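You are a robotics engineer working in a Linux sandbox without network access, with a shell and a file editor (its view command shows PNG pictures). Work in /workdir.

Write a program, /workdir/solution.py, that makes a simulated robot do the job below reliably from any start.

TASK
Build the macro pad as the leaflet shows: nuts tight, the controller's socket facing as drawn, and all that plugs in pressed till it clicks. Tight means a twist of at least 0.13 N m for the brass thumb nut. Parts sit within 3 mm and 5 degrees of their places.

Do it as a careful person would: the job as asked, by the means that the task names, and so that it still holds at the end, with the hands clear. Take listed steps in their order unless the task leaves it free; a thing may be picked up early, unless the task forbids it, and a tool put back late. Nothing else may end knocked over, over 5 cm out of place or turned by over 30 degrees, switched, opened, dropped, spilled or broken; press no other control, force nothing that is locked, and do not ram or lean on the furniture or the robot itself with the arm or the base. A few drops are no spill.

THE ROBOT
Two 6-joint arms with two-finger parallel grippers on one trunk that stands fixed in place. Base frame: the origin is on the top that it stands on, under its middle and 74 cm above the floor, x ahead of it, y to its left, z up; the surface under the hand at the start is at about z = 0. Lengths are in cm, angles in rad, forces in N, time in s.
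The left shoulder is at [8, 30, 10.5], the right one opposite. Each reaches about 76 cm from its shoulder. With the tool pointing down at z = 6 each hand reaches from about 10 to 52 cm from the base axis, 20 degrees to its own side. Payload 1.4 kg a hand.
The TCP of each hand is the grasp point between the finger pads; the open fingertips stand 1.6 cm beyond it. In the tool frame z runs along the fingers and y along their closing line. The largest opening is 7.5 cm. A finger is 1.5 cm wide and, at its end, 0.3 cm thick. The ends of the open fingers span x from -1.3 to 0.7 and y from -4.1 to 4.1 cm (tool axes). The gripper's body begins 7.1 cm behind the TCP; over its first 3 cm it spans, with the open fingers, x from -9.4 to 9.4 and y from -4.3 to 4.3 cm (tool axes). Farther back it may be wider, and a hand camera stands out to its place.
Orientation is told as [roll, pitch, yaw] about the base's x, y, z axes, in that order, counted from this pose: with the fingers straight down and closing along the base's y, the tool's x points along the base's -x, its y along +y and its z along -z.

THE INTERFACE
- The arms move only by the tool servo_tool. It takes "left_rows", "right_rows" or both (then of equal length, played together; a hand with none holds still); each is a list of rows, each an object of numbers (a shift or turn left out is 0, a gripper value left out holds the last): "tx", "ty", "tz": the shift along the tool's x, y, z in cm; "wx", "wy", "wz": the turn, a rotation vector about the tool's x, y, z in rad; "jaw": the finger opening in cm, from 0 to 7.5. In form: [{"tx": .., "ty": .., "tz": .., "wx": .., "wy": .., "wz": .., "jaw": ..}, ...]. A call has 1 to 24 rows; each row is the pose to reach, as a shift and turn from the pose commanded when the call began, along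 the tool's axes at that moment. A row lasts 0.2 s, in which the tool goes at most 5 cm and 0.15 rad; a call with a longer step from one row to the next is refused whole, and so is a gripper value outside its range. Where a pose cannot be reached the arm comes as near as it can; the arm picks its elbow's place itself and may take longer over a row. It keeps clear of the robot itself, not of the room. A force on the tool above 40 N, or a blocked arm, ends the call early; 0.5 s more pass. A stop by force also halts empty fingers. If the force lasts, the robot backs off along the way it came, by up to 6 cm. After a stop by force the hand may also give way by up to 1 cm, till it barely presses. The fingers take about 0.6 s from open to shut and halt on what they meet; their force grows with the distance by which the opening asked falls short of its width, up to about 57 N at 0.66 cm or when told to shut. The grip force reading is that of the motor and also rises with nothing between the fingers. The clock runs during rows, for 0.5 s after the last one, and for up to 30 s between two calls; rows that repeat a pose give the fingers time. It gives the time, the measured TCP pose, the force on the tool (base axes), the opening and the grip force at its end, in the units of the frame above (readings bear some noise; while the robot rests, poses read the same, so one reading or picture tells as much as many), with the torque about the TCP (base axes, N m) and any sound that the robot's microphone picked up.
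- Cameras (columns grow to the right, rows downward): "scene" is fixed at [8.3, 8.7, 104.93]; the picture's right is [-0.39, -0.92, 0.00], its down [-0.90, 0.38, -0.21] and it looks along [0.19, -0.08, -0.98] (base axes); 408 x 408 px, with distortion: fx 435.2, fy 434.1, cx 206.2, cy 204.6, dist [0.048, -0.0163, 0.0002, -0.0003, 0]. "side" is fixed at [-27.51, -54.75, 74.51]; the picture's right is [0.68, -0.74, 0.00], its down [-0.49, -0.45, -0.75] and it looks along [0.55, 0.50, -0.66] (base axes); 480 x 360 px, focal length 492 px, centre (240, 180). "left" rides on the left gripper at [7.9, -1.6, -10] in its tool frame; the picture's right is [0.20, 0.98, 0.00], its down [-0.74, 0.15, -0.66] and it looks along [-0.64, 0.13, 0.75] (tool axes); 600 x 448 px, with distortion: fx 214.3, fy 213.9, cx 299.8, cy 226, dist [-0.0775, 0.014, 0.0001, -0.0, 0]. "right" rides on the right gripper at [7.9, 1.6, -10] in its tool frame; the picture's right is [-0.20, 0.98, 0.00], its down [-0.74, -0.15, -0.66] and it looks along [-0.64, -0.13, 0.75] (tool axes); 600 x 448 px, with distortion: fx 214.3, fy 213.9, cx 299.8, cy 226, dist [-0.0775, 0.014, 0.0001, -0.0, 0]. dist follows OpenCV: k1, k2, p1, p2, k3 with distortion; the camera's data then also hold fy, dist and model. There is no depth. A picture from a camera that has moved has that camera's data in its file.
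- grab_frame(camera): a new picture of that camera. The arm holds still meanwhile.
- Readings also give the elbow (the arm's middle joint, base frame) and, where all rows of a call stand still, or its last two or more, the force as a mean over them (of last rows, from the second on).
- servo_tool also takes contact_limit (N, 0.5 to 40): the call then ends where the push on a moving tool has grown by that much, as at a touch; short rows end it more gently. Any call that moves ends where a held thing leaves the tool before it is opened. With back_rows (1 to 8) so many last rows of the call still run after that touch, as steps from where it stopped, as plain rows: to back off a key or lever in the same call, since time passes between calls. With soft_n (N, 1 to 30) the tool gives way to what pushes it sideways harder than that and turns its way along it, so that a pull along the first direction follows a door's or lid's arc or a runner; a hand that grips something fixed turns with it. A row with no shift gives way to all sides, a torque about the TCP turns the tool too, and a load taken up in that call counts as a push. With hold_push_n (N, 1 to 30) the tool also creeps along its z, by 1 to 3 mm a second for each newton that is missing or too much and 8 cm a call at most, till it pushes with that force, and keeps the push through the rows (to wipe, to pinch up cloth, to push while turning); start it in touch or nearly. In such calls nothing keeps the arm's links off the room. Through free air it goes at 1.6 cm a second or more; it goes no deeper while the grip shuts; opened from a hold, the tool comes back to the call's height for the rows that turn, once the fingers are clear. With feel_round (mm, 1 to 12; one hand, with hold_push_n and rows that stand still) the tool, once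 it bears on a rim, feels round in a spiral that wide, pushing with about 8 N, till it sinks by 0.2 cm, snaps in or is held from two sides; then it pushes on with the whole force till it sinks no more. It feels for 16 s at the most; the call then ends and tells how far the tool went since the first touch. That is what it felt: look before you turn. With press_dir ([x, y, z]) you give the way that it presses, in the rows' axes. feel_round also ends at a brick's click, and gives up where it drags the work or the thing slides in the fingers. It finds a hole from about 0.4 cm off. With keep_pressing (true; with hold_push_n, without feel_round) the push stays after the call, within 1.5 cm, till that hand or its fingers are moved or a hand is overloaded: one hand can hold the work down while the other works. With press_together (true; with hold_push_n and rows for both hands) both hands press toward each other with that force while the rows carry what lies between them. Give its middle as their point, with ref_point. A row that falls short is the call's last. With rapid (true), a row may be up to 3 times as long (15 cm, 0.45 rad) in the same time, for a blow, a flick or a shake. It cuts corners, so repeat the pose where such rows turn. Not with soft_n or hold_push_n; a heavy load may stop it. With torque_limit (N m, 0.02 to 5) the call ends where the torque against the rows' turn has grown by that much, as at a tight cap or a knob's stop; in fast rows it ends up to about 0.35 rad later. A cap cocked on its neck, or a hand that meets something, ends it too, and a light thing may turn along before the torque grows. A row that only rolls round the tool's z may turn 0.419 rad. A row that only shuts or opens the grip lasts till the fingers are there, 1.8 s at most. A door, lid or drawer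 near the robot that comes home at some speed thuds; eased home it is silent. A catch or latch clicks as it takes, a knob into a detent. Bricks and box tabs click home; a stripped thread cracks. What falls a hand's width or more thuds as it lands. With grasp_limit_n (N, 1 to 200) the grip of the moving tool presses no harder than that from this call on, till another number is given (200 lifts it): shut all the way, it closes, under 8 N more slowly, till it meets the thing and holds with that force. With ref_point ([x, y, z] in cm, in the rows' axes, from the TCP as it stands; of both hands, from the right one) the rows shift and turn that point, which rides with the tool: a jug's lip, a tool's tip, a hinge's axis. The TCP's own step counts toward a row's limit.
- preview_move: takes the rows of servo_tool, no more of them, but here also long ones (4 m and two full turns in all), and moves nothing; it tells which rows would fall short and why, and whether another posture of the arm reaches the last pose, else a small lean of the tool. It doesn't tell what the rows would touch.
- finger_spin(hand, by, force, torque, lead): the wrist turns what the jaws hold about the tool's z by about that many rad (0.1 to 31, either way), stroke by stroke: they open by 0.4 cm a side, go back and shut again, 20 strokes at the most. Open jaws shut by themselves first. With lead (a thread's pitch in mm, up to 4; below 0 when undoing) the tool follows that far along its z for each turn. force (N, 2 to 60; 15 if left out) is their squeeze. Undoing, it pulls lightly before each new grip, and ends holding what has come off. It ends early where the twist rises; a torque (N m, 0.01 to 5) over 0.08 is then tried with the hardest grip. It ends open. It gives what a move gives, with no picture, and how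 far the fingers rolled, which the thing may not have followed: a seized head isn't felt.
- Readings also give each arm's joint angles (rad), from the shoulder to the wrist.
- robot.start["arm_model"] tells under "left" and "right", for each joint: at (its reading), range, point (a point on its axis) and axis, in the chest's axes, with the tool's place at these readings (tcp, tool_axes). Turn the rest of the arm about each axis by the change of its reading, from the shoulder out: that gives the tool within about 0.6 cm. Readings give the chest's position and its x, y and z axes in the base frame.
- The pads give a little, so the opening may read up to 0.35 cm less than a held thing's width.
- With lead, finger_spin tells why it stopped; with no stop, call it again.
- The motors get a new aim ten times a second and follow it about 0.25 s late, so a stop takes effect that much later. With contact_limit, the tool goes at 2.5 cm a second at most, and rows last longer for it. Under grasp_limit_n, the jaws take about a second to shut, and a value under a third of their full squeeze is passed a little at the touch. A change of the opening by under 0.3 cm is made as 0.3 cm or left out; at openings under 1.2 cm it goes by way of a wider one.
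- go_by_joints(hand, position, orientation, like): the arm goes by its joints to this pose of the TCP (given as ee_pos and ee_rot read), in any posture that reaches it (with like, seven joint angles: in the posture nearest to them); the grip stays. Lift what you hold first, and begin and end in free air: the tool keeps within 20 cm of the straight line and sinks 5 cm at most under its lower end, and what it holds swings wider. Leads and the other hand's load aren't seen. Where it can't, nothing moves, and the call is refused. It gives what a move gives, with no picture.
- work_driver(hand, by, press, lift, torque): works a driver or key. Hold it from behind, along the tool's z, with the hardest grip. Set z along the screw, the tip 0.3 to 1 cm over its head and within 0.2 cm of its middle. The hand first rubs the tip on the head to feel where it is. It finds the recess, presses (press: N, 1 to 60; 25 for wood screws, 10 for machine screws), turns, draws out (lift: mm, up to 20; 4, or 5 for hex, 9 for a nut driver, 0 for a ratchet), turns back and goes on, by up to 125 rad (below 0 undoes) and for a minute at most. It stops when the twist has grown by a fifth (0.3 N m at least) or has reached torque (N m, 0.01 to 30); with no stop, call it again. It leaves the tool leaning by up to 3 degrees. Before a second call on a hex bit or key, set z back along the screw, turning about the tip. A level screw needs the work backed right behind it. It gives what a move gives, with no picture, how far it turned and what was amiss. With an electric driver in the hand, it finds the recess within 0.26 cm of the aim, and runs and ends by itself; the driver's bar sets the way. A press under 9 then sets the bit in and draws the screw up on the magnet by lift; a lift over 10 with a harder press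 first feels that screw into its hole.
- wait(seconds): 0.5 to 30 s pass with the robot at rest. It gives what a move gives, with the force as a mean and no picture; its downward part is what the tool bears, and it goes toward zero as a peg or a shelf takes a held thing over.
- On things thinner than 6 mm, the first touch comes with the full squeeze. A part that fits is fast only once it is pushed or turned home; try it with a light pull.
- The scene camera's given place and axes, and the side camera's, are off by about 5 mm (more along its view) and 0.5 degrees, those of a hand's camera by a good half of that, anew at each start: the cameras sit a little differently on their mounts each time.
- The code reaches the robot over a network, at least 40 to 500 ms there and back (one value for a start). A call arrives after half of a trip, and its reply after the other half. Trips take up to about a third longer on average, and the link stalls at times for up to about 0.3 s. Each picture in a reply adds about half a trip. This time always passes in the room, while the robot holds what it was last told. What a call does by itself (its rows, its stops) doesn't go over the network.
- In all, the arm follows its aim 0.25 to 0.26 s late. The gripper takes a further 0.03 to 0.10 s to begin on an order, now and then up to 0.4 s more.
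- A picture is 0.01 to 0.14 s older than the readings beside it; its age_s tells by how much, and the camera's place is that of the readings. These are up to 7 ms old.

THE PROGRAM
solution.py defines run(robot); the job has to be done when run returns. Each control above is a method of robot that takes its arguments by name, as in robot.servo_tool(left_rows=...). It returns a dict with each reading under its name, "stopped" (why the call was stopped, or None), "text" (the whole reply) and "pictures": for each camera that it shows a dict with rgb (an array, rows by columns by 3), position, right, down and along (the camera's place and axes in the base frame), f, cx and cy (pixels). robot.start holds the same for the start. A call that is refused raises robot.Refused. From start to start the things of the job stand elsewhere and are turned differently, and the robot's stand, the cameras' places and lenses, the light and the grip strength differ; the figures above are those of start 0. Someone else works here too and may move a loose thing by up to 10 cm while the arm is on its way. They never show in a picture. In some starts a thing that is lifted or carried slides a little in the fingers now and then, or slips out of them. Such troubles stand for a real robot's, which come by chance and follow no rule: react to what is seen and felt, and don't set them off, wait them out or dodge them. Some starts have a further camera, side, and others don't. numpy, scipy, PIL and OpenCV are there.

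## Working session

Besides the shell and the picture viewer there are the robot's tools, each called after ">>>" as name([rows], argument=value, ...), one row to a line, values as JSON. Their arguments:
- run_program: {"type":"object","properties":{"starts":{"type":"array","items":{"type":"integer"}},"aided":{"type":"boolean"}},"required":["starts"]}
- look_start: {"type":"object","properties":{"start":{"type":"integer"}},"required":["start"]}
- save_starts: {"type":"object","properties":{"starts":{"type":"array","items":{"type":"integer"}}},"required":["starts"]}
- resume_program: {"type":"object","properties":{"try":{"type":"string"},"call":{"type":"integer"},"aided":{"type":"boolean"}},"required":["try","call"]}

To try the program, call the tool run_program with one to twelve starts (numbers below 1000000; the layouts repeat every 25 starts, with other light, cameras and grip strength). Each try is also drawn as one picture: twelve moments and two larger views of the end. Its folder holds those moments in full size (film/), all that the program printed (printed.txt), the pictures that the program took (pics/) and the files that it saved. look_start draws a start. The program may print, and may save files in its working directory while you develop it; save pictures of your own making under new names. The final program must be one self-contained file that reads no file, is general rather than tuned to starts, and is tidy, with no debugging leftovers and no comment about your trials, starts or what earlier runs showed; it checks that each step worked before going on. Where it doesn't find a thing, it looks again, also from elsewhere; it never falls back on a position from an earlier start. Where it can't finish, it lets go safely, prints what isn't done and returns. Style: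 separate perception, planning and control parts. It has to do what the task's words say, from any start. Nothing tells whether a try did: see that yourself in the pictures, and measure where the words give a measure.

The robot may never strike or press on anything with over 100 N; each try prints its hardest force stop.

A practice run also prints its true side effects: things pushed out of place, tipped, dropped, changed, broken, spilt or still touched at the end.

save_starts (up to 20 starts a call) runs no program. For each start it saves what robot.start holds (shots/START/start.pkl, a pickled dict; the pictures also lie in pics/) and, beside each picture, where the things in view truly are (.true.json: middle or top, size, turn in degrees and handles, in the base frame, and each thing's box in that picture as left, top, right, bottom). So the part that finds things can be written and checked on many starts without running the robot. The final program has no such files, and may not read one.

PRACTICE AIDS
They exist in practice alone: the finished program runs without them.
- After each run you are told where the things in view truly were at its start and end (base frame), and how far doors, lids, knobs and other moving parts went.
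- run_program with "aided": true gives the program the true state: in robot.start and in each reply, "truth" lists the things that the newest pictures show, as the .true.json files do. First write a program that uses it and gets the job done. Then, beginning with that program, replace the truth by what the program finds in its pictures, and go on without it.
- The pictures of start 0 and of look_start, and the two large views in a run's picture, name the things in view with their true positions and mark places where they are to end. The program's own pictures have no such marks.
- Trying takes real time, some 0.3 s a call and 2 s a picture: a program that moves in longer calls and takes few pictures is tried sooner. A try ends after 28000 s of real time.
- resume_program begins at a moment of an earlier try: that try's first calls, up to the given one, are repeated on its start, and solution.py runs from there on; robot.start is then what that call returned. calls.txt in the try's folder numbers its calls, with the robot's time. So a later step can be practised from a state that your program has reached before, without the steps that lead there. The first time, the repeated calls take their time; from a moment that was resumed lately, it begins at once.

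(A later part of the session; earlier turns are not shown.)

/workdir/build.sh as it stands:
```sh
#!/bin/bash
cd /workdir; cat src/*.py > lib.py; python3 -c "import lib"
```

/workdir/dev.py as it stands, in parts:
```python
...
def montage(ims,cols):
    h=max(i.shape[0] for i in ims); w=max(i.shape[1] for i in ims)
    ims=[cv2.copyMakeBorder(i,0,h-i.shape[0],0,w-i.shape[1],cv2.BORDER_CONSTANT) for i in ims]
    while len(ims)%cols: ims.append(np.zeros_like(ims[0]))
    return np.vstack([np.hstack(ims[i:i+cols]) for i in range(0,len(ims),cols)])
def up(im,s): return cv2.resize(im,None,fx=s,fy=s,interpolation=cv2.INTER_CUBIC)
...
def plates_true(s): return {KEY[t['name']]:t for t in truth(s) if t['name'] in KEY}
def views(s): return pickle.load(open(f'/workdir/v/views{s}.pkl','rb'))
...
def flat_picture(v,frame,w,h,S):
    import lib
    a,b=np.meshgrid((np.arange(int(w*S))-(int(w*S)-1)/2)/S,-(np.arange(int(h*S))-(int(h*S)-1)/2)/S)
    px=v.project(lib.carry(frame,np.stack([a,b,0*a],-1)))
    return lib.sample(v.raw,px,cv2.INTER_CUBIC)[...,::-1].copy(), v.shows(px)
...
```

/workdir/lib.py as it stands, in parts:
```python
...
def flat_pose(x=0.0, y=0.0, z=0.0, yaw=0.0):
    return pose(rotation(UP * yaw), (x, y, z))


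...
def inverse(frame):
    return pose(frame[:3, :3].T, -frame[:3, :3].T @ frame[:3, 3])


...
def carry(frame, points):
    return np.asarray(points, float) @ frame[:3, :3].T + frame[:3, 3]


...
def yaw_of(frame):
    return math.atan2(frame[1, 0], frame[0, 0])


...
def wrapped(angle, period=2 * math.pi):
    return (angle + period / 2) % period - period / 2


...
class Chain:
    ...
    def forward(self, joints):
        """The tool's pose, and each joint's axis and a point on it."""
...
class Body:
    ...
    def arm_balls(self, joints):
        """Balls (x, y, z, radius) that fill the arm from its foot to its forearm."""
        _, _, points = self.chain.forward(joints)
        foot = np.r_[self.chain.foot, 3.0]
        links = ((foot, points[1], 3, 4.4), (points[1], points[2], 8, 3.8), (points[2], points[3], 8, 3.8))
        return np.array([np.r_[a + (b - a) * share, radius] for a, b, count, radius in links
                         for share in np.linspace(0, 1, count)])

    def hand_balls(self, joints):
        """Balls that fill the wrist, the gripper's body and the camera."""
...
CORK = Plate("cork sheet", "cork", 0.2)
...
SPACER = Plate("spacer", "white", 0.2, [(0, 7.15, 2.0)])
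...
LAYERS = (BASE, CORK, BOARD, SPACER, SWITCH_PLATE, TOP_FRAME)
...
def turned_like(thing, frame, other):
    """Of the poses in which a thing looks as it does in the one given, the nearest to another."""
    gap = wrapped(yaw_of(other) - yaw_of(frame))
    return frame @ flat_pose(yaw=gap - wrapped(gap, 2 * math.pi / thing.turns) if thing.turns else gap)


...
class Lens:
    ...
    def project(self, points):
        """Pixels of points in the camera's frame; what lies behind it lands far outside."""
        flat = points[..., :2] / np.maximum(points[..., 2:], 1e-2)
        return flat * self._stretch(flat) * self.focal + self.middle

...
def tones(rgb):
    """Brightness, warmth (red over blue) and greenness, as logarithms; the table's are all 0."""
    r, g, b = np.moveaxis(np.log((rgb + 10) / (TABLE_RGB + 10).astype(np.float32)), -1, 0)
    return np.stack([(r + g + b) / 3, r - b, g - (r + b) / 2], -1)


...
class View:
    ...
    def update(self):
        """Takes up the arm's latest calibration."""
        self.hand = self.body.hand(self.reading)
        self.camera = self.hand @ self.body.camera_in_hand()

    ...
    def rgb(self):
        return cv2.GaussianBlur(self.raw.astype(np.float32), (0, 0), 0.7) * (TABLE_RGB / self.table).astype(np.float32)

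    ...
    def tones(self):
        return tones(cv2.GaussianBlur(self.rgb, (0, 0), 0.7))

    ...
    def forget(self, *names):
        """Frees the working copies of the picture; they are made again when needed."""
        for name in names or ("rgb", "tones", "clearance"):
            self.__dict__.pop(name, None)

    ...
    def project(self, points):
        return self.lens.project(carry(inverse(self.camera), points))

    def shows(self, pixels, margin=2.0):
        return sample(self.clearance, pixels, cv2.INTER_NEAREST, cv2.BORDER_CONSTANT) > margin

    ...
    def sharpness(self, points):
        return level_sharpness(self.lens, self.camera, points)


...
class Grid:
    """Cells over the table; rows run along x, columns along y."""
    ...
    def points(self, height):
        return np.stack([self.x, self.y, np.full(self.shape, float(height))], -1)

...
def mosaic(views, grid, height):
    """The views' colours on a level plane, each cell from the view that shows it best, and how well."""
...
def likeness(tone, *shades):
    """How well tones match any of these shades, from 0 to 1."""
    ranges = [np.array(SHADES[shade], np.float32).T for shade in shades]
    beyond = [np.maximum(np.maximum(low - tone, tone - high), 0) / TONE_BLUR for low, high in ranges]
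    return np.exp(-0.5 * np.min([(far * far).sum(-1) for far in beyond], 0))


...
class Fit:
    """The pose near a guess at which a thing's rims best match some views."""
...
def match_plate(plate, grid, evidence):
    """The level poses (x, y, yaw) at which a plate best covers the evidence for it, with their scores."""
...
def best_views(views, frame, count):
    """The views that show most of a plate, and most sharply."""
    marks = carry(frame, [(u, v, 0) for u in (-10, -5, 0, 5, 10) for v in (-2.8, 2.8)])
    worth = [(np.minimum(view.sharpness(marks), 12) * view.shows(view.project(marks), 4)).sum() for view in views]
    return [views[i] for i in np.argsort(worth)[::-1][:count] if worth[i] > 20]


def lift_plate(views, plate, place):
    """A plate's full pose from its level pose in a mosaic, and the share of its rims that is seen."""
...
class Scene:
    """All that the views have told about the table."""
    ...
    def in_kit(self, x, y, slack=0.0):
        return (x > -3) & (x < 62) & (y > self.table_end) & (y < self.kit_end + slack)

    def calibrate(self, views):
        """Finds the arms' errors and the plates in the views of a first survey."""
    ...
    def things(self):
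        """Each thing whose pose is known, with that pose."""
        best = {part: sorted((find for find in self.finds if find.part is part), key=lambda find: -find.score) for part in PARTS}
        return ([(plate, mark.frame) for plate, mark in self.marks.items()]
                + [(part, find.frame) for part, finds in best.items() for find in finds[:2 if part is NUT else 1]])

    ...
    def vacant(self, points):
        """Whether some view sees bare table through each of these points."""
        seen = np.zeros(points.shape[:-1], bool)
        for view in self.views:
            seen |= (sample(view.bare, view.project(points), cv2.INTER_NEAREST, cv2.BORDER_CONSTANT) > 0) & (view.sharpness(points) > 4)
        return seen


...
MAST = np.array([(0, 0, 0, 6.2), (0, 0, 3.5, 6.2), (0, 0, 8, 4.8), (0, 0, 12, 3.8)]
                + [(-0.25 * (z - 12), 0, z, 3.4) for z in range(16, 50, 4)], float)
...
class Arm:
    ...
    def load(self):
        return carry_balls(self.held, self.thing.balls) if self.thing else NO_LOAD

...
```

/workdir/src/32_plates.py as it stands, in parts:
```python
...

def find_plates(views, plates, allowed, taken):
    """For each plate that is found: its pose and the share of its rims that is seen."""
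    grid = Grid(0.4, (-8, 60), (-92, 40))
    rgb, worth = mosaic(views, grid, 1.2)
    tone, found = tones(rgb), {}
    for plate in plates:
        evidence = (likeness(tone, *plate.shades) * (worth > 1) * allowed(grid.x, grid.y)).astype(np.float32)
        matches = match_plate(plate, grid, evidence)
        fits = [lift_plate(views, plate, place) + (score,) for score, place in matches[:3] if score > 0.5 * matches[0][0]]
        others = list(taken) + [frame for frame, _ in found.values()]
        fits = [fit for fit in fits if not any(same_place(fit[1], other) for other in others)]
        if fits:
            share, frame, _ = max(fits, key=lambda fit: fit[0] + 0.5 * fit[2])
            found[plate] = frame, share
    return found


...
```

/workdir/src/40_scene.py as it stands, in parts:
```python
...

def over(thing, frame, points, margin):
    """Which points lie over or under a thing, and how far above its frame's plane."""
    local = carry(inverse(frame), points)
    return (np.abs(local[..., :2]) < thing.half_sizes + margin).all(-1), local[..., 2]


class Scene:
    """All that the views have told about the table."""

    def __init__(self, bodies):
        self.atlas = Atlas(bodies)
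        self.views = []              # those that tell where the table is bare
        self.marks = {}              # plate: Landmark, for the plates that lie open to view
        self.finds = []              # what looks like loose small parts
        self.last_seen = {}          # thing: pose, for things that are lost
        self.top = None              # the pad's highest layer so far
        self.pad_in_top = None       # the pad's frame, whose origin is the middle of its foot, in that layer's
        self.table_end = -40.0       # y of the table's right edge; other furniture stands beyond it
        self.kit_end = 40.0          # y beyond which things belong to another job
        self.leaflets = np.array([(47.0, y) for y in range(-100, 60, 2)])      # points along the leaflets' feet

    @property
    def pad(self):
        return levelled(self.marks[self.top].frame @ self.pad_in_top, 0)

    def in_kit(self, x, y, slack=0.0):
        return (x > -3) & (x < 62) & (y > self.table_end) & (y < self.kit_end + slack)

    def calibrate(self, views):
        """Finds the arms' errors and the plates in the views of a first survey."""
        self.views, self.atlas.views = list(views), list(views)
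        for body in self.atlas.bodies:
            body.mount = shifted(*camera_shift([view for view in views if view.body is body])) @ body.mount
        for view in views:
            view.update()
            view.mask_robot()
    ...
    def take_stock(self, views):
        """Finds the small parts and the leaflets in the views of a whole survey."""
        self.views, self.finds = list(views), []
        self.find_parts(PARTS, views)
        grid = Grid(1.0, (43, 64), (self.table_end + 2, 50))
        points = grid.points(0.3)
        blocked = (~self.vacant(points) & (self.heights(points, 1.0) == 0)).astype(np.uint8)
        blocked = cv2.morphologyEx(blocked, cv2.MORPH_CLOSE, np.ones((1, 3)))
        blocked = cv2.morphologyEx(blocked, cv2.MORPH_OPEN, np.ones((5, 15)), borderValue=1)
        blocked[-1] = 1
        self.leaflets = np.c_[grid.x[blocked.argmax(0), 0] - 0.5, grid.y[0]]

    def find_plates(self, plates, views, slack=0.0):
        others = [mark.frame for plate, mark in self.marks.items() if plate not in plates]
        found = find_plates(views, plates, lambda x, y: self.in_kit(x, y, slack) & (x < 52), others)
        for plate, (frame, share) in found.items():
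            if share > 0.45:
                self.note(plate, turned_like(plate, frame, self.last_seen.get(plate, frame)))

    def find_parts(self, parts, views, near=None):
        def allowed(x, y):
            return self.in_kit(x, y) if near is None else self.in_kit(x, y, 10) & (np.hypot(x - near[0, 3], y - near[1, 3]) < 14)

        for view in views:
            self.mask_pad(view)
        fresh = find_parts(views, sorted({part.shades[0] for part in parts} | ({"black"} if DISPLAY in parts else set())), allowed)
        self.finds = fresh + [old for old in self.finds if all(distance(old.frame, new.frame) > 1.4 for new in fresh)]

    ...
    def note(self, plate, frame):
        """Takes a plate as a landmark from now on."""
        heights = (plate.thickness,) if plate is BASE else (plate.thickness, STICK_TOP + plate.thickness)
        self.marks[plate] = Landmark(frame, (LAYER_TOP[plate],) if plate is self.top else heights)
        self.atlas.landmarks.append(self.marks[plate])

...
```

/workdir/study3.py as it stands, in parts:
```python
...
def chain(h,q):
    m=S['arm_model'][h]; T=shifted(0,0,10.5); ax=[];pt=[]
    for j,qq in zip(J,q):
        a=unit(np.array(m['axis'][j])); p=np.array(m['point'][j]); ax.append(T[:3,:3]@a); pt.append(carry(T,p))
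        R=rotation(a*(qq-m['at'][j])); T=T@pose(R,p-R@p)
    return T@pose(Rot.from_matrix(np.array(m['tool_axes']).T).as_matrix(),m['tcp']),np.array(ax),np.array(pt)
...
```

```bash
cd /workdir; cat > toff.py <<'EOF'
# offline: calibrate recorded surveys, save scenes
from lib import *
from dev import *
import sys,time
np.set_printoptions(suppress=True,linewidth=200,precision=1)
NM=dict(zip(LAYERS,('base','cork','board','spacer','plate','frame')))
for s in [int(a) for a in sys.argv[1:]]:
    t0=time.time()
    vs=pickle.load(open(glob.glob(f'runs/00[89]_start{s}/views.pkl')[0],'rb')); T=plates_true(s); o=[]
    last={}
    for v in vs: v.reading=v.body.chain.forward(v.joints)[0]; v.update()
    bodies=sorted({id(v.body):v.body for v in vs}.values(),key=lambda b:b.side!='right')
    for v in vs[:2]: last[v.body.side]=v
    for v in vs:
        last[v.body.side]=v
        v.robot_balls=np.vstack([MAST]+[w.body.arm_balls(w.joints) for w in last.values()]+[w.body.hand_balls(w.joints) for w in last.values() if w is not v])
    S=Scene(bodies); S.calibrate(vs)
    for p in LAYERS:
        if p not in S.marks: o.append(NM[p]+' MISSING'); continue
        f=S.marks[p].frame; t=T[NM[p]]; c=carry(f,[0,0,{'board':.9,'base':.8}.get(NM[p],-p.thickness/2)]); d=c-t['centre']
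        o.append(f"{NM[p][:2]} {d[0]:.1f},{d[1]:.1f},{d[2]:.1f} y{wrapped(np.degrees(yaw_of(f))-t['yaw'],360/p.turns):.0f}")
    lf=S.leaflets; lf=lf[lf[:,0]<60]
    print(s,'|'.join(o),'end',S.table_end,round(S.kit_end),'parts',len(S.things())-len(S.marks),'/',len(S.finds),'leaf',[(x,y) for x,y in lf[::9].astype(int).tolist()],round(time.time()-t0),'s',flush=True)
    for v in vs: v.bare; v.forget()
    pickle.dump(S,open(f'v/scene{s}.pkl','wb'))
EOF
(python3 toff.py 0 2 4 6 8 10 12 14 > tmp/a.txt 2>&1 &  python3 toff.py 1 3 5 7 9 11 13 > tmp/b.txt 2>&1; wait); cat tmp/a.txt tmp/b.txt
```

```text
0 ba 0.1,0.2,0.1 y-0|co 0.1,0.0,0.0 y-0|bo 0.1,-0.0,-0.1 y0|sp 0.0,-0.0,0.0 y0|pl 0.1,0.1,-0.0 y-0|fr 0.2,0.1,-0.1 y0 end -45.0 30 parts 13 / 13 leaf [(42, -43), (42, -34), (42, -25), (42, -16), (42, -7), (42, 2), (42, 11), (42, 20), (42, 29), (42, 38), (42, 47)] 14 s
2 ba -0.1,-0.0,0.1 y0|co -0.0,-0.0,0.0 y-0|bo -0.1,-0.0,-0.1 y-0|sp -0.1,-0.1,0.0 y-0|pl -0.1,0.1,-0.0 y-0|fr 0.0,0.0,-0.1 y-0 end -55.0 19 parts 13 / 13 leaf [(42, -53), (42, -44), (42, -35), (42, -26), (42, -17), (42, -8), (42, 1), (42, 10), (42, 19), (42, 28), (42, 37), (42, 46)] 11 s
4 ba -0.1,-0.1,-0.0 y0|co 0.0,-0.1,-0.0 y0|bo 0.1,-0.2,-0.0 y1|sp 0.1,-0.1,0.0 y0|pl -0.2,-0.1,-0.0 y0|fr -0.1,-0.0,-0.1 y1 end -75.0 -1 parts 12 / 12 leaf [(42, -73), (42, -64), (42, -55), (42, -46), (42, -37), (42, -28), (42, -19), (42, -10), (42, -1), (42, 8), (42, 17), (42, 26), (42, 35), (42, 44)] 13 s
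6 ba -0.1,0.0,0.0 y0|co -0.1,0.0,-0.0 y-1|bo -0.1,-0.0,-0.1 y-1|sp -0.2,-0.0,0.0 y-0|pl -0.1,0.1,-0.0 y-0|fr -0.1,0.1,-0.1 y0 end -55.0 19 parts 13 / 17 leaf [(42, -53), (42, -44), (42, -35), (42, -26), (42, -17), (42, -8), (42, 1), (42, 10), (42, 19), (42, 28), (42, 37), (42, 46)] 13 s
8 ba 0.0,-0.1,0.1 y-0|co 0.1,-0.1,-0.0 y1|bo 0.0,-0.1,-0.0 y-0|sp 0.0,-0.1,0.0 y-0|pl -0.1,-0.0,-0.0 y0|fr -0.0,0.0,-0.1 y0 end -45.0 30 parts 12 / 12 leaf [(42, -43), (42, -34), (42, -25), (42, -16), (42, -7), (42, 2), (42, 11), (42, 20), (42, 29), (42, 38), (42, 47)] 13 s
10 ba -0.0,-0.0,0.1 y-1|co 0.1,-0.0,-0.0 y-0|bo -0.1,-0.0,-0.0 y-0|sp -0.0,-0.1,0.0 y-0|pl -0.0,0.1,0.0 y0|fr 0.1,-0.0,-0.1 y0 end -65.0 9 parts 12 / 13 leaf [(42, -63), (42, -54), (42, -45), (42, -36), (42, -27), (42, -18), (42, -9), (42, 0), (42, 9), (42, 18), (42, 27), (42, 36), (42, 45)] 11 s
12 ba -0.0,-0.1,0.1 y-0|co -0.0,0.0,0.0 y0|bo 0.0,-0.1,-0.0 y-0|sp 0.0,-0.0,0.0 y0|pl -0.1,-0.0,-0.0 y0|fr 0.0,0.0,-0.1 y0 end -55.0 19 parts 13 / 14 leaf [(42, -53), (42, -44), (42, -35), (42, -26), (42, -17), (42, -8), (42, 1), (42, 10), (42, 19), (42, 28), (42, 37), (42, 46)] 13 s
14 ba 0.1,0.0,0.1 y-0|co 0.1,-0.0,-0.0 y-0|bo -0.1,-0.0,-0.1 y0|sp 0.0,-0.1,0.0 y-0|pl 0.1,0.1,-0.0 y-0|fr 0.1,0.1,-0.1 y-0 end -45.0 30 parts 12 / 14 leaf [(42, -43), (42, -34), (42, -25), (42, -16), (42, -7), (42, 2), (42, 11), (42, 20), (42, 29), (42, 38), (42, 47)] 11 s
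1 ba 0.2,-0.2,0.1 y-0|co 0.3,-0.2,-0.0 y-0|bo 0.2,-0.1,0.1 y-1|sp 0.2,-0.2,0.0 y0|pl 0.2,-0.1,-0.1 y-0|fr 0.3,-0.1,-0.0 y-0 end -75.0 -1 parts 13 / 14 leaf [(42, -73), (42, -64), (42, -55), (42, -46), (42, -37), (42, -28), (42, -19), (42, -10), (42, -1), (42, 8), (42, 17), (42, 26), (42, 35), (42, 44)] 11 s
3 ba -0.3,0.0,0.1 y-1|co -0.2,0.0,0.0 y0|bo -0.3,-0.1,-0.0 y-0|sp -0.1,-0.1,0.1 y-0|pl -0.2,0.0,-0.1 y0|fr -0.2,0.0,-0.1 y0 end -56.0 19 parts 13 / 15 leaf [(42, -54), (42, -45), (42, -36), (42, -27), (42, -18), (42, -9), (42, 0), (42, 9), (42, 18), (42, 27), (42, 36), (42, 45)] 11 s
5 ba 0.1,0.1,0.1 y-0|co 0.1,0.1,-0.0 y-0|bo -0.0,-0.0,-0.0 y-0|sp -0.0,-0.0,0.0 y-0|pl 0.1,0.0,-0.0 y-0|fr 0.1,-0.0,-0.1 y0 end -45.0 29 parts 13 / 14 leaf [(42, -43), (42, -34), (42, -25), (42, -16), (42, -7), (42, 2), (42, 11), (42, 20), (42, 29), (42, 38), (42, 47)] 11 s
7 ba -0.1,0.0,-0.0 y-0|cork MISSING|bo -0.1,0.0,-0.2 y-0|sp -0.1,-0.0,-0.1 y0|pl -0.2,0.1,-0.0 y0|fr -0.2,0.0,-0.3 y-0 end -65.0 9 parts 13 / 13 leaf [(42, -63), (42, -54), (42, -45), (42, -36), (42, -27), (42, -18), (42, -9), (42, 0), (42, 9), (42, 18), (42, 27), (42, 36), (42, 45)] 13 s
9 ba -0.4,0.1,0.1 y-0|cork MISSING|bo -0.3,0.1,-0.1 y0|sp -0.3,0.0,0.0 y-0|pl -0.3,0.1,-0.1 y0|fr -0.2,0.1,-0.1 y-0 end -54.0 17 parts 13 / 15 leaf [(42, -52), (42, -43), (42, -34), (42, -25), (42, -16), (42, -7), (42, 2), (42, 11), (42, 20), (42, 29), (42, 38), (42, 47)] 12 s
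11 ba -0.4,-0.1,0.1 y-1|co -0.2,-0.2,-0.1 y-1|bo -0.3,-0.2,-0.1 y-0|sp -15.7,46.6,0.0 y-1|pl -0.1,-0.0,-0.1 y-0|fr -0.0,-0.2,-0.2 y-0 end -76.0 -2 parts 13 / 14 leaf [(42, -74), (42, -65), (42, -56), (42, -47), (42, -38), (42, -29), (42, -20), (42, -11), (42, -2), (42, 7), (42, 16), (42, 25), (42, 34), (42, 43)] 12 s
13 ba -0.1,-0.1,0.1 y0|co -0.1,0.0,0.1 y1|bo 0.0,-0.1,0.0 y-0|sp 0.0,-0.0,-0.0 y0|pl -0.3,0.0,-0.0 y-0|fr -0.2,0.1,-0.1 y0 end -55.0 19 parts 12 / 13 leaf [(42, -53), (42, -44), (42, -35), (42, -26), (42, -17), (42, -8), (42, 1), (42, 10), (42, 19), (42, 28), (42, 37), (42, 46)] 12 s
```

```bash
cd /workdir; cat > t.py <<'EOF'
from lib import *
from dev import *
import lib
ims=[]
for s in (7,9,11):
    S=pickle.load(open(f'v/scene{s}.pkl','rb')); T=plates_true(s)
    print(s,{k:(t['centre'],t['yaw'],t['tilt']) for k,t in T.items()})
    miss=SPACER if s==11 else CORK
    t=T['spacer' if s==11 else 'cork']
    f=flat_pose(*t['centre'][:2],1.4,np.radians(t['yaw']))
    vs=best_views(S.views,f,5)
    fit=Fit(vs,miss,f,[.5,.5,.1,.02,.02,.05],(5,3,3)); print('at truth',fit.agreeing,fit.shown)
    grid=Grid(0.4,(-8,60),(-92,40)); rgb,worth=mosaic(S.views,grid,1.2)
    ev=(likeness(tones(rgb),*miss.shades)*(worth>1)*S.in_kit(grid.x,grid.y)).astype(np.float32)
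    for sc,pl in match_plate(miss,grid,ev)[:4]:
        sh,fr=lift_plate(S.views,miss,pl); print(round(sc,2),np.round(pl,1),round(sh,2),fr[:3,3].round(2))
    ims.append(up(flat_picture(vs[0],f,28,12,10)[0],1.5)); ims.append(up(flat_picture(vs[1],f,28,12,10)[0],1.5))
cv2.imwrite('v/a.png',montage(ims,2))
ims=[]
for s in (0,12,4):
    S=pickle.load(open(f'v/scene{s}.pkl','rb'))
    grid=Grid(.5,(36,64),(-80,50)); rgb,worth=mosaic(S.views,grid,.3); v=S.vacant(grid.points(.3))
    sh=np.max([w.sharpness(grid.points(.3))*w.shows(w.project(grid.points(.3))) for w in S.views],0)
    ims+= [up(x[::-1,::-1].copy(),3) for x in (np.clip(rgb[...,::-1],0,255).astype(np.uint8),np.dstack([v*255,(sh>4)*100,(sh>2)*100]).astype(np.uint8))]
cv2.imwrite('v/b.png',montage(ims,1))
EOF
python3 t.py
```

```text
7 {'base': ([28.7, -27.2, 1.6], -83.0, 0), 'cork': ([38.0, -27.3, 1.3], -93.0, 0), 'board': ([37.6, -33.5, 2.5], -91.0, 2), 'spacer': ([37.0, -50.9, 0.8], -91.0, 14), 'plate': ([24.2, -4.5, 1.4], -90.0, 0), 'frame': ([38.1, -4.9, 1.4], -96.0, 0)}
at truth 184 564
0.33 [ 37.6 -16.4   1.7] 0.23 [ 37.58 -14.78   0.79]
0.3 [ 45.2 -21.2   3.1] 0.25 [ 45.39 -21.43   1.11]
0.28 [ 38.8 -27.2   1.7] 0.33 [ 37.86 -27.2    1.27]
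9 {'base': ([24.2, -18.0, 1.6], -90.0, 0), 'cork': ([39.8, -17.6, 1.3], -91.0, 0), 'board': ([37.4, -19.9, 2.5], 109.0, 0), 'spacer': ([39.6, -41.5, 1.3], -90.0, 0), 'plate': ([24.2, 5.5, 1.4], -90.0, 0), 'frame': ([38.2, 5.0, 1.4], -86.0, 0)}
at truth 223 526
0.53 [ 40.  -16.    1.6] 0.42 [ 39.52 -17.5    1.39]
0.53 [ 40.  -16.4   1.6] 0.43 [ 39.53 -17.5    1.39]
0.53 [ 40.  -16.8   1.6] 0.43 [ 39.53 -17.5    1.38]
0.53 [ 40.  -17.2   1.6] 0.42 [ 39.52 -17.5    1.39]
11 {'base': ([15.4, -62.0, 1.6], -69.0, 0), 'cork': ([41.0, -37.0, 1.3], -90.0, 0), 'board': ([39.6, -58.9, 2.5], 86.0, 0), 'spacer': ([39.6, -61.5, 1.3], -90.0, 0), 'plate': ([24.0, -14.8, 1.4], -90.0, 0), 'frame': ([40.8, -15.5, 1.4], -90.0, 0)}
at truth 275 939
0.62 [ 23.6 -14.8   1.6] 0.61 [ 23.86 -14.82   1.45]
0.47 [ 49.2 -33.2   1.6] 0.54 [ 50.04 -33.01   0.6 ]
0.43 [ 57.2 -45.2   1.6] 0.31 [ 56.13 -45.1    1.33]
0.42 [ 57.2 -32.4   1.6] 0.27 [ 56.25 -32.82   0.72]
```

View /workdir/v/a.png

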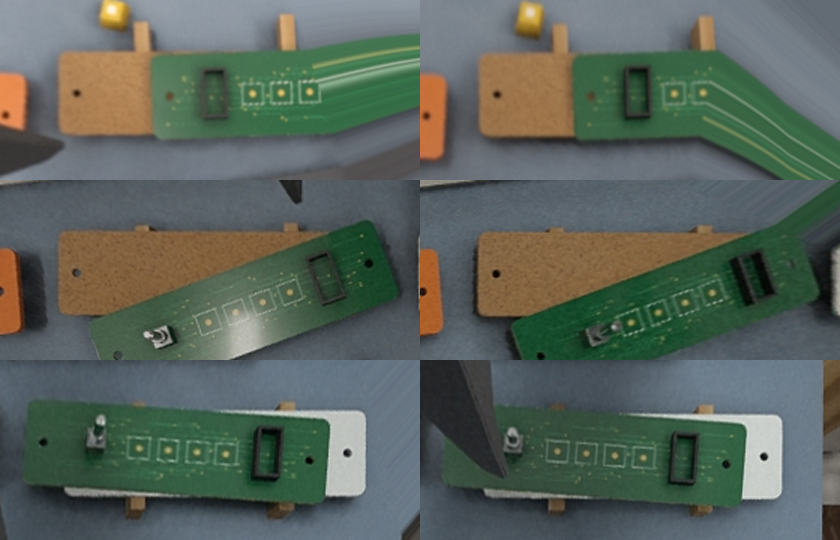

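View /workdir/v/b.png

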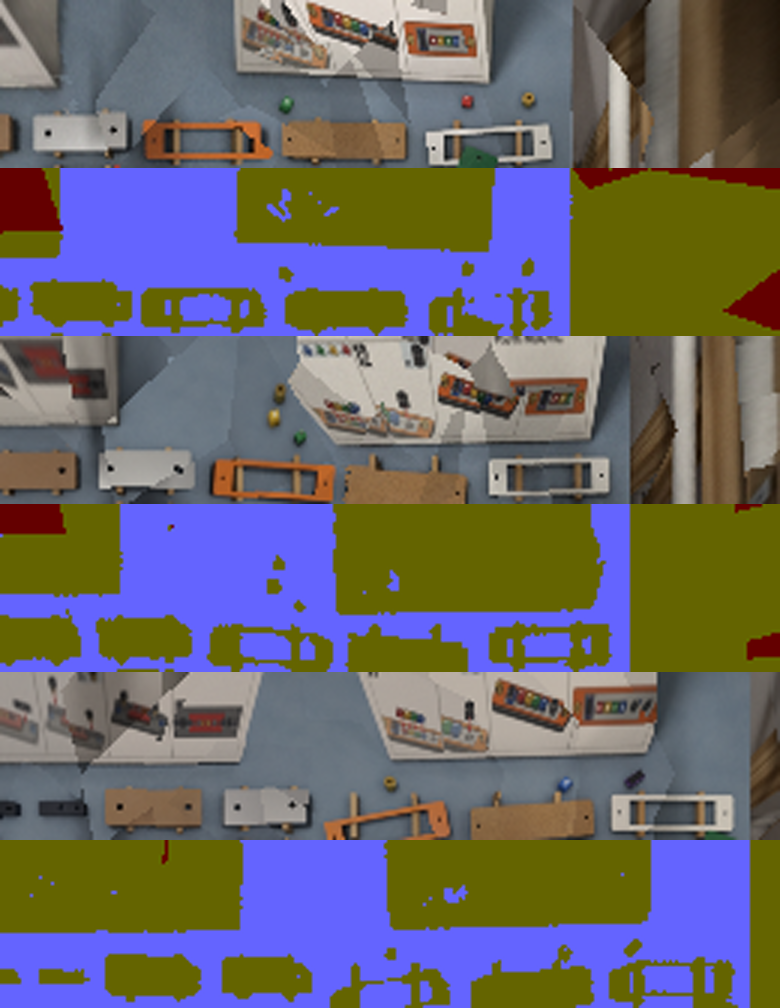

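```bash
cd /workdir; cat > ed.py <<'EOF'
def sub(f,a,b,n=1):
    f='/workdir/src/'+f; s=open(f).read(); assert s.count(a)>=1,(f,a); open(f,'w').write(s.replace(a,b) if n==0 else s.replace(a,b,n))
def cut(f,a,b,new):
    """replace from the start of a up to (not including) b; b None = end"""
    f='/workdir/src/'+f; s=open(f).read(); i=s.index(a); j=s.index(b,i+1) if b else len(s); open(f,'w').write(s[:i]+new+s[j:])
EOF
python3 - <<'EOF'
from ed import *
cut('32_plates.py','def find_plates(',None,'''def over(thing, frame, points, margin):
    """Which points lie over or under a thing, and how far above its frame's plane."""
    local = carry(inverse(frame), points)
    return (np.abs(local[..., :2]) < thing.half_sizes + margin).all(-1), local[..., 2]


def find_plates(views, plates, allowed, known):
    """The poses of those of the plates that the views show; they may lie partly under known ones."""
    grid = Grid(0.4, (-8, 60), (-92, 40))
    rgb, worth = mosaic(views, grid, 1.2)
    tone, found = tones(rgb), {}

    def hidden(points):
        covers = [over(other, frame, points, 0.3)[0] for other, frame in {**known, **found}.items()]
        return np.any(covers + [np.zeros(points.shape[:-1], bool)], 0)

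    for plate in plates:
        evidence = (likeness(tone, *plate.shades) * (worth > 1) * allowed(grid.x, grid.y)).astype(np.float32)
        evidence[hidden(grid.points(1.2))] = 0.25
        matches = [(score, place) for score, place in match_plate(plate, grid, evidence)
                   if hidden(carry(flat_pose(*place[:2], 1.2, place[2]), plate.points)).mean() < 0.8]
        fits = []
        for score, place in matches[:3]:
            if score > 0.5 * matches[0][0]:
                share, frame = lift_plate(views, plate, place)
                open_share = max(1 - hidden(carry(frame, plate.points)).mean(), 0.35)
                fits.append((min(share / open_share, 1.0) + 0.5 * score, frame))
        worth_of_best, frame = max(fits, key=lambda fit: fit[0], default=(0, None))
        if 'DEV' in globals(): print(plate.name[:3], [round(f[0],2) for f in fits], end=' ')
        if worth_of_best > 0.85:
            found[plate] = frame
    return found


''')
cut('40_scene.py','def over(thing','class Scene','')
cut('40_scene.py','''        others = [mark.frame for plate''','''    def find_parts(''','''        known = {plate: mark.frame for plate, mark in self.marks.items()}
        for plate, frame in find_plates(views, plates, lambda x, y: self.in_kit(x, y, slack) & (x < 50), known).items():
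            self.note(plate, turned_like(plate, frame, self.last_seen.get(plate, frame)))

''')
sub('40_scene.py','''cv2.morphologyEx(blocked, cv2.MORPH_OPEN, np.ones((5, 15)), borderValue=1)''','''cv2.morphologyEx(blocked, cv2.MORPH_OPEN, np.ones((9, 15)))''')
sub('40_scene.py','''        blocked = cv2.morphologyEx(blocked, cv2.MORPH_CLOSE, np.ones((1, 3)))''','''        blocked = cv2.morphologyEx(blocked, cv2.MORPH_CLOSE, np.ones((3, 3)))''')
EOF
./build.sh; sed -i 's/^import sys,time/import sys,time,lib; lib.DEV=1/' toff.py; sed -i "s/lf\[::9\]/lf[np.r_[True,np.abs(np.diff(lf,axis=0)).max(1)>1.5]]/" toff.py
(python3 toff.py 0 2 4 6 8 10 12 14 > tmp/a.txt 2>&1 &  python3 toff.py 1 3 5 7 9 11 13 > tmp/b.txt 2>&1; wait); cat tmp/a.txt tmp/b.txt | sed -e 's/ ba .*| *fr[^e]*end/ end/' ; grep -h -o "[0-9]* ba .*end" tmp/b.txt | tail -4
```

```text
top [np.float64(1.29)] swi [np.float64(1.26), np.float64(0.67), np.float64(0.65)] cir [np.float64(1.22), np.float64(0.85), np.float64(0.8)] spa [np.float64(1.32), np.float64(0.56)] cor [np.float64(1.3)] bas [np.float64(1.4), np.float64(0.79)] 0 end -45.0 30 parts 13 / 13 leaf [(51, -32), (49, 40)] 15 s
top [np.float64(1.29)] swi [np.float64(1.4), np.float64(0.78), np.float64(0.67)] cir [np.float64(1.27), np.float64(0.87), np.float64(0.9)] spa [np.float64(1.33)] cor [np.float64(1.35)] bas [np.float64(1.3), np.float64(0.83)] 2 end -55.0 19 parts 13 / 13 leaf [(52, -41), (49, 30)] 12 s
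top [np.float64(1.21)] swi [np.float64(1.34), np.float64(0.71), np.float64(0.68)] cir [np.float64(1.23)] spa [np.float64(1.32)] cor [np.float64(1.26), np.float64(1.25)] bas [np.float64(1.28), np.float64(0.99)] 4 end -75.0 -1 parts 12 / 12 leaf [(50, -58), (51, -15), (48, 10)] 14 s
top [np.float64(1.31)] swi [np.float64(1.28), np.float64(0.78)] cir [np.float64(1.25), np.float64(0.88)] spa [np.float64(1.29), np.float64(0.62), np.float64(0.39)] cor [np.float64(1.3)] bas [np.float64(1.32), np.float64(0.81)] 6 end -55.0 19 parts 13 / 17 leaf [(49, -38), (52, 4), (48, 30)] 13 s
top [np.float64(1.3)] swi [np.float64(1.33), np.float64(0.72), np.float64(0.81)] cir [np.float64(1.3), np.float64(0.9)] spa [np.float64(1.39)] cor [np.float64(1.25)] bas [np.float64(1.32)] 8 end -45.0 30 parts 12 / 12 leaf [(52, -22), (53, 20), (48, 40)] 12 s
top [np.float64(1.3)] swi [np.float64(1.41), np.float64(0.75), np.float64(0.6)] cir [np.float64(1.34), np.float64(0.84)] spa [np.float64(1.34)] cor [np.float64(1.24)] bas [np.float64(1.34), np.float64(0.82)] 10 end -65.0 9 parts 12 / 13 leaf [(55, -53), (53, -52), (49, 20)] 12 s
top [np.float64(1.27)] swi [np.float64(1.4), np.float64(0.57), np.float64(0.57)] cir [np.float64(1.18), np.float64(0.75)] spa [np.float64(1.25), np.float64(0.68)] cor [np.float64(1.38)] bas [np.float64(1.3), np.float64(0.83)] 12 end -55.0 19 parts 13 / 14 leaf [(46, -49), (52, -6), (48, 30)] 13 s
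top [np.float64(1.31)] swi [np.float64(1.3), np.float64(0.66), np.float64(0.84)] cir [np.float64(1.36), np.float64(0.9)] spa [np.float64(1.39)] cor [np.float64(1.27), np.float64(1.28)] bas [np.float64(1.31)] 14 end -45.0 30 parts 12 / 14 leaf [(53, -34), (53, 8), (48, 40)] 11 s
top [np.float64(1.33)] swi [np.float64(1.37), np.float64(0.71)] cir [np.float64(1.12), np.float64(0.81)] spa [np.float64(1.1)] cor [np.float64(1.27)] bas [np.float64(1.37)] 1 end -75.0 -1 parts 13 / 14 leaf [(58, -65), (54, -64), (51, -63), (58, -20), (49, 10)] 12 s
top [np.float64(1.12)] swi [np.float64(1.36), np.float64(0.78), np.float64(0.79)] cir [np.float64(1.29), np.float64(0.79), np.float64(0.83)] spa [np.float64(1.23), np.float64(0.41)] cor [np.float64(1.19)] bas [np.float64(1.27), np.float64(1.01)] 3 end -56.0 19 parts 13 / 15 leaf [(54, -50), (52, -49), (56, -6), (48, 30)] 12 s
top [np.float64(1.32)] swi [np.float64(1.29), np.float64(0.7), np.float64(0.5)] cir [np.float64(1.26), np.float64(0.75), np.float64(0.8)] spa [np.float64(1.33)] cor [np.float64(1.32)] bas [np.float64(1.35), np.float64(0.48), np.float64(0.45)] 5 end -45.0 29 parts 13 / 14 leaf [(49, -34), (48, 40)] 12 s
top [np.float64(1.28)] swi [np.float64(1.33), np.float64(0.67)] cir [np.float64(1.3), np.float64(0.87)] spa [1.27, np.float64(0.31), np.float64(0.35)] cor [np.float64(1.07), np.float64(0.81), np.float64(0.91)] bas [np.float64(1.26), np.float64(0.65)] 7 end -65.0 9 parts 13 / 13 leaf [(56, -49), (50, -48), (58, 20), (48, 21)] 13 s
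top [np.float64(0.94)] swi [np.float64(1.04), np.float64(0.67), np.float64(0.63)] cir [np.float64(0.93), np.float64(0.66), np.float64(0.53)] spa [np.float64(1.03)] cor [np.float64(0.82), np.float64(0.87)] bas [np.float64(1.23), np.float64(0.82), np.float64(0.38)] 9 end -54.0 17 parts 13 / 15 leaf [(49, -31), (48, 10), (58, 11), (48, 31)] 13 s
top [np.float64(1.27)] swi [np.float64(1.3), np.float64(0.52), np.float64(0.62)] cir [np.float64(1.17), np.float64(0.75), np.float64(0.8)] spa [np.float64(0.77), np.float64(0.54), np.float64(0.45)] cor [np.float64(1.38), np.float64(1.37)] bas [np.float64(1.32), np.float64(0.89), np.float64(0.74)] 11 end -76.0 -2 parts 13 / 14 leaf [(57, -68), (53, -67), (49, -66), (46, -65), (49, 10)] 12 s
top [np.float64(1.23)] swi [np.float64(1.26), np.float64(0.77), np.float64(0.58)] cir [np.float64(1.25), np.float64(0.87), np.float64(0.87)] spa [np.float64(1.26), np.float64(0.64)] cor [np.float64(1.18)] bas [np.float64(1.17), np.float64(0.5), np.float64(0.7)] 13 end -55.0 19 parts 12 / 13 leaf [(50, -35), (52, 7), (48, 31)] 12 s
7 ba 0.1,0.0,0.0 y-0|co 0.0,0.1,-0.0 y0|bo 0.0,0.0,-0.0 y-0|sp 0.1,-0.0,0.0 y0|pl -0.1,0.1,-0.0 y0|fr -0.0,0.0,-0.1 y0 end
9 ba -0.4,0.1,0.1 y-0|co 0.1,4.0,-0.2 y-1|bo -0.3,0.1,-0.1 y0|sp -0.3,0.0,0.0 y-0|pl -0.3,0.1,-0.1 y0|fr -0.2,0.1,-0.1 y-0 end
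11 ba -0.3,-0.0,0.1 y-1|co -0.2,-0.2,-0.0 y-0|bo -0.3,-0.2,-0.1 y-0|spacer MISSING|pl -0.1,0.0,-0.0 y-0|fr -0.0,-0.1,-0.1 y-0 end
13 ba -0.1,-0.1,0.1 y0|co -0.1,0.0,0.1 y1|bo 0.0,-0.1,0.0 y-0|sp 0.0,-0.0,-0.0 y0|pl -0.3,0.0,-0.0 y-0|fr -0.2,0.1,-0.1 y0 end
```

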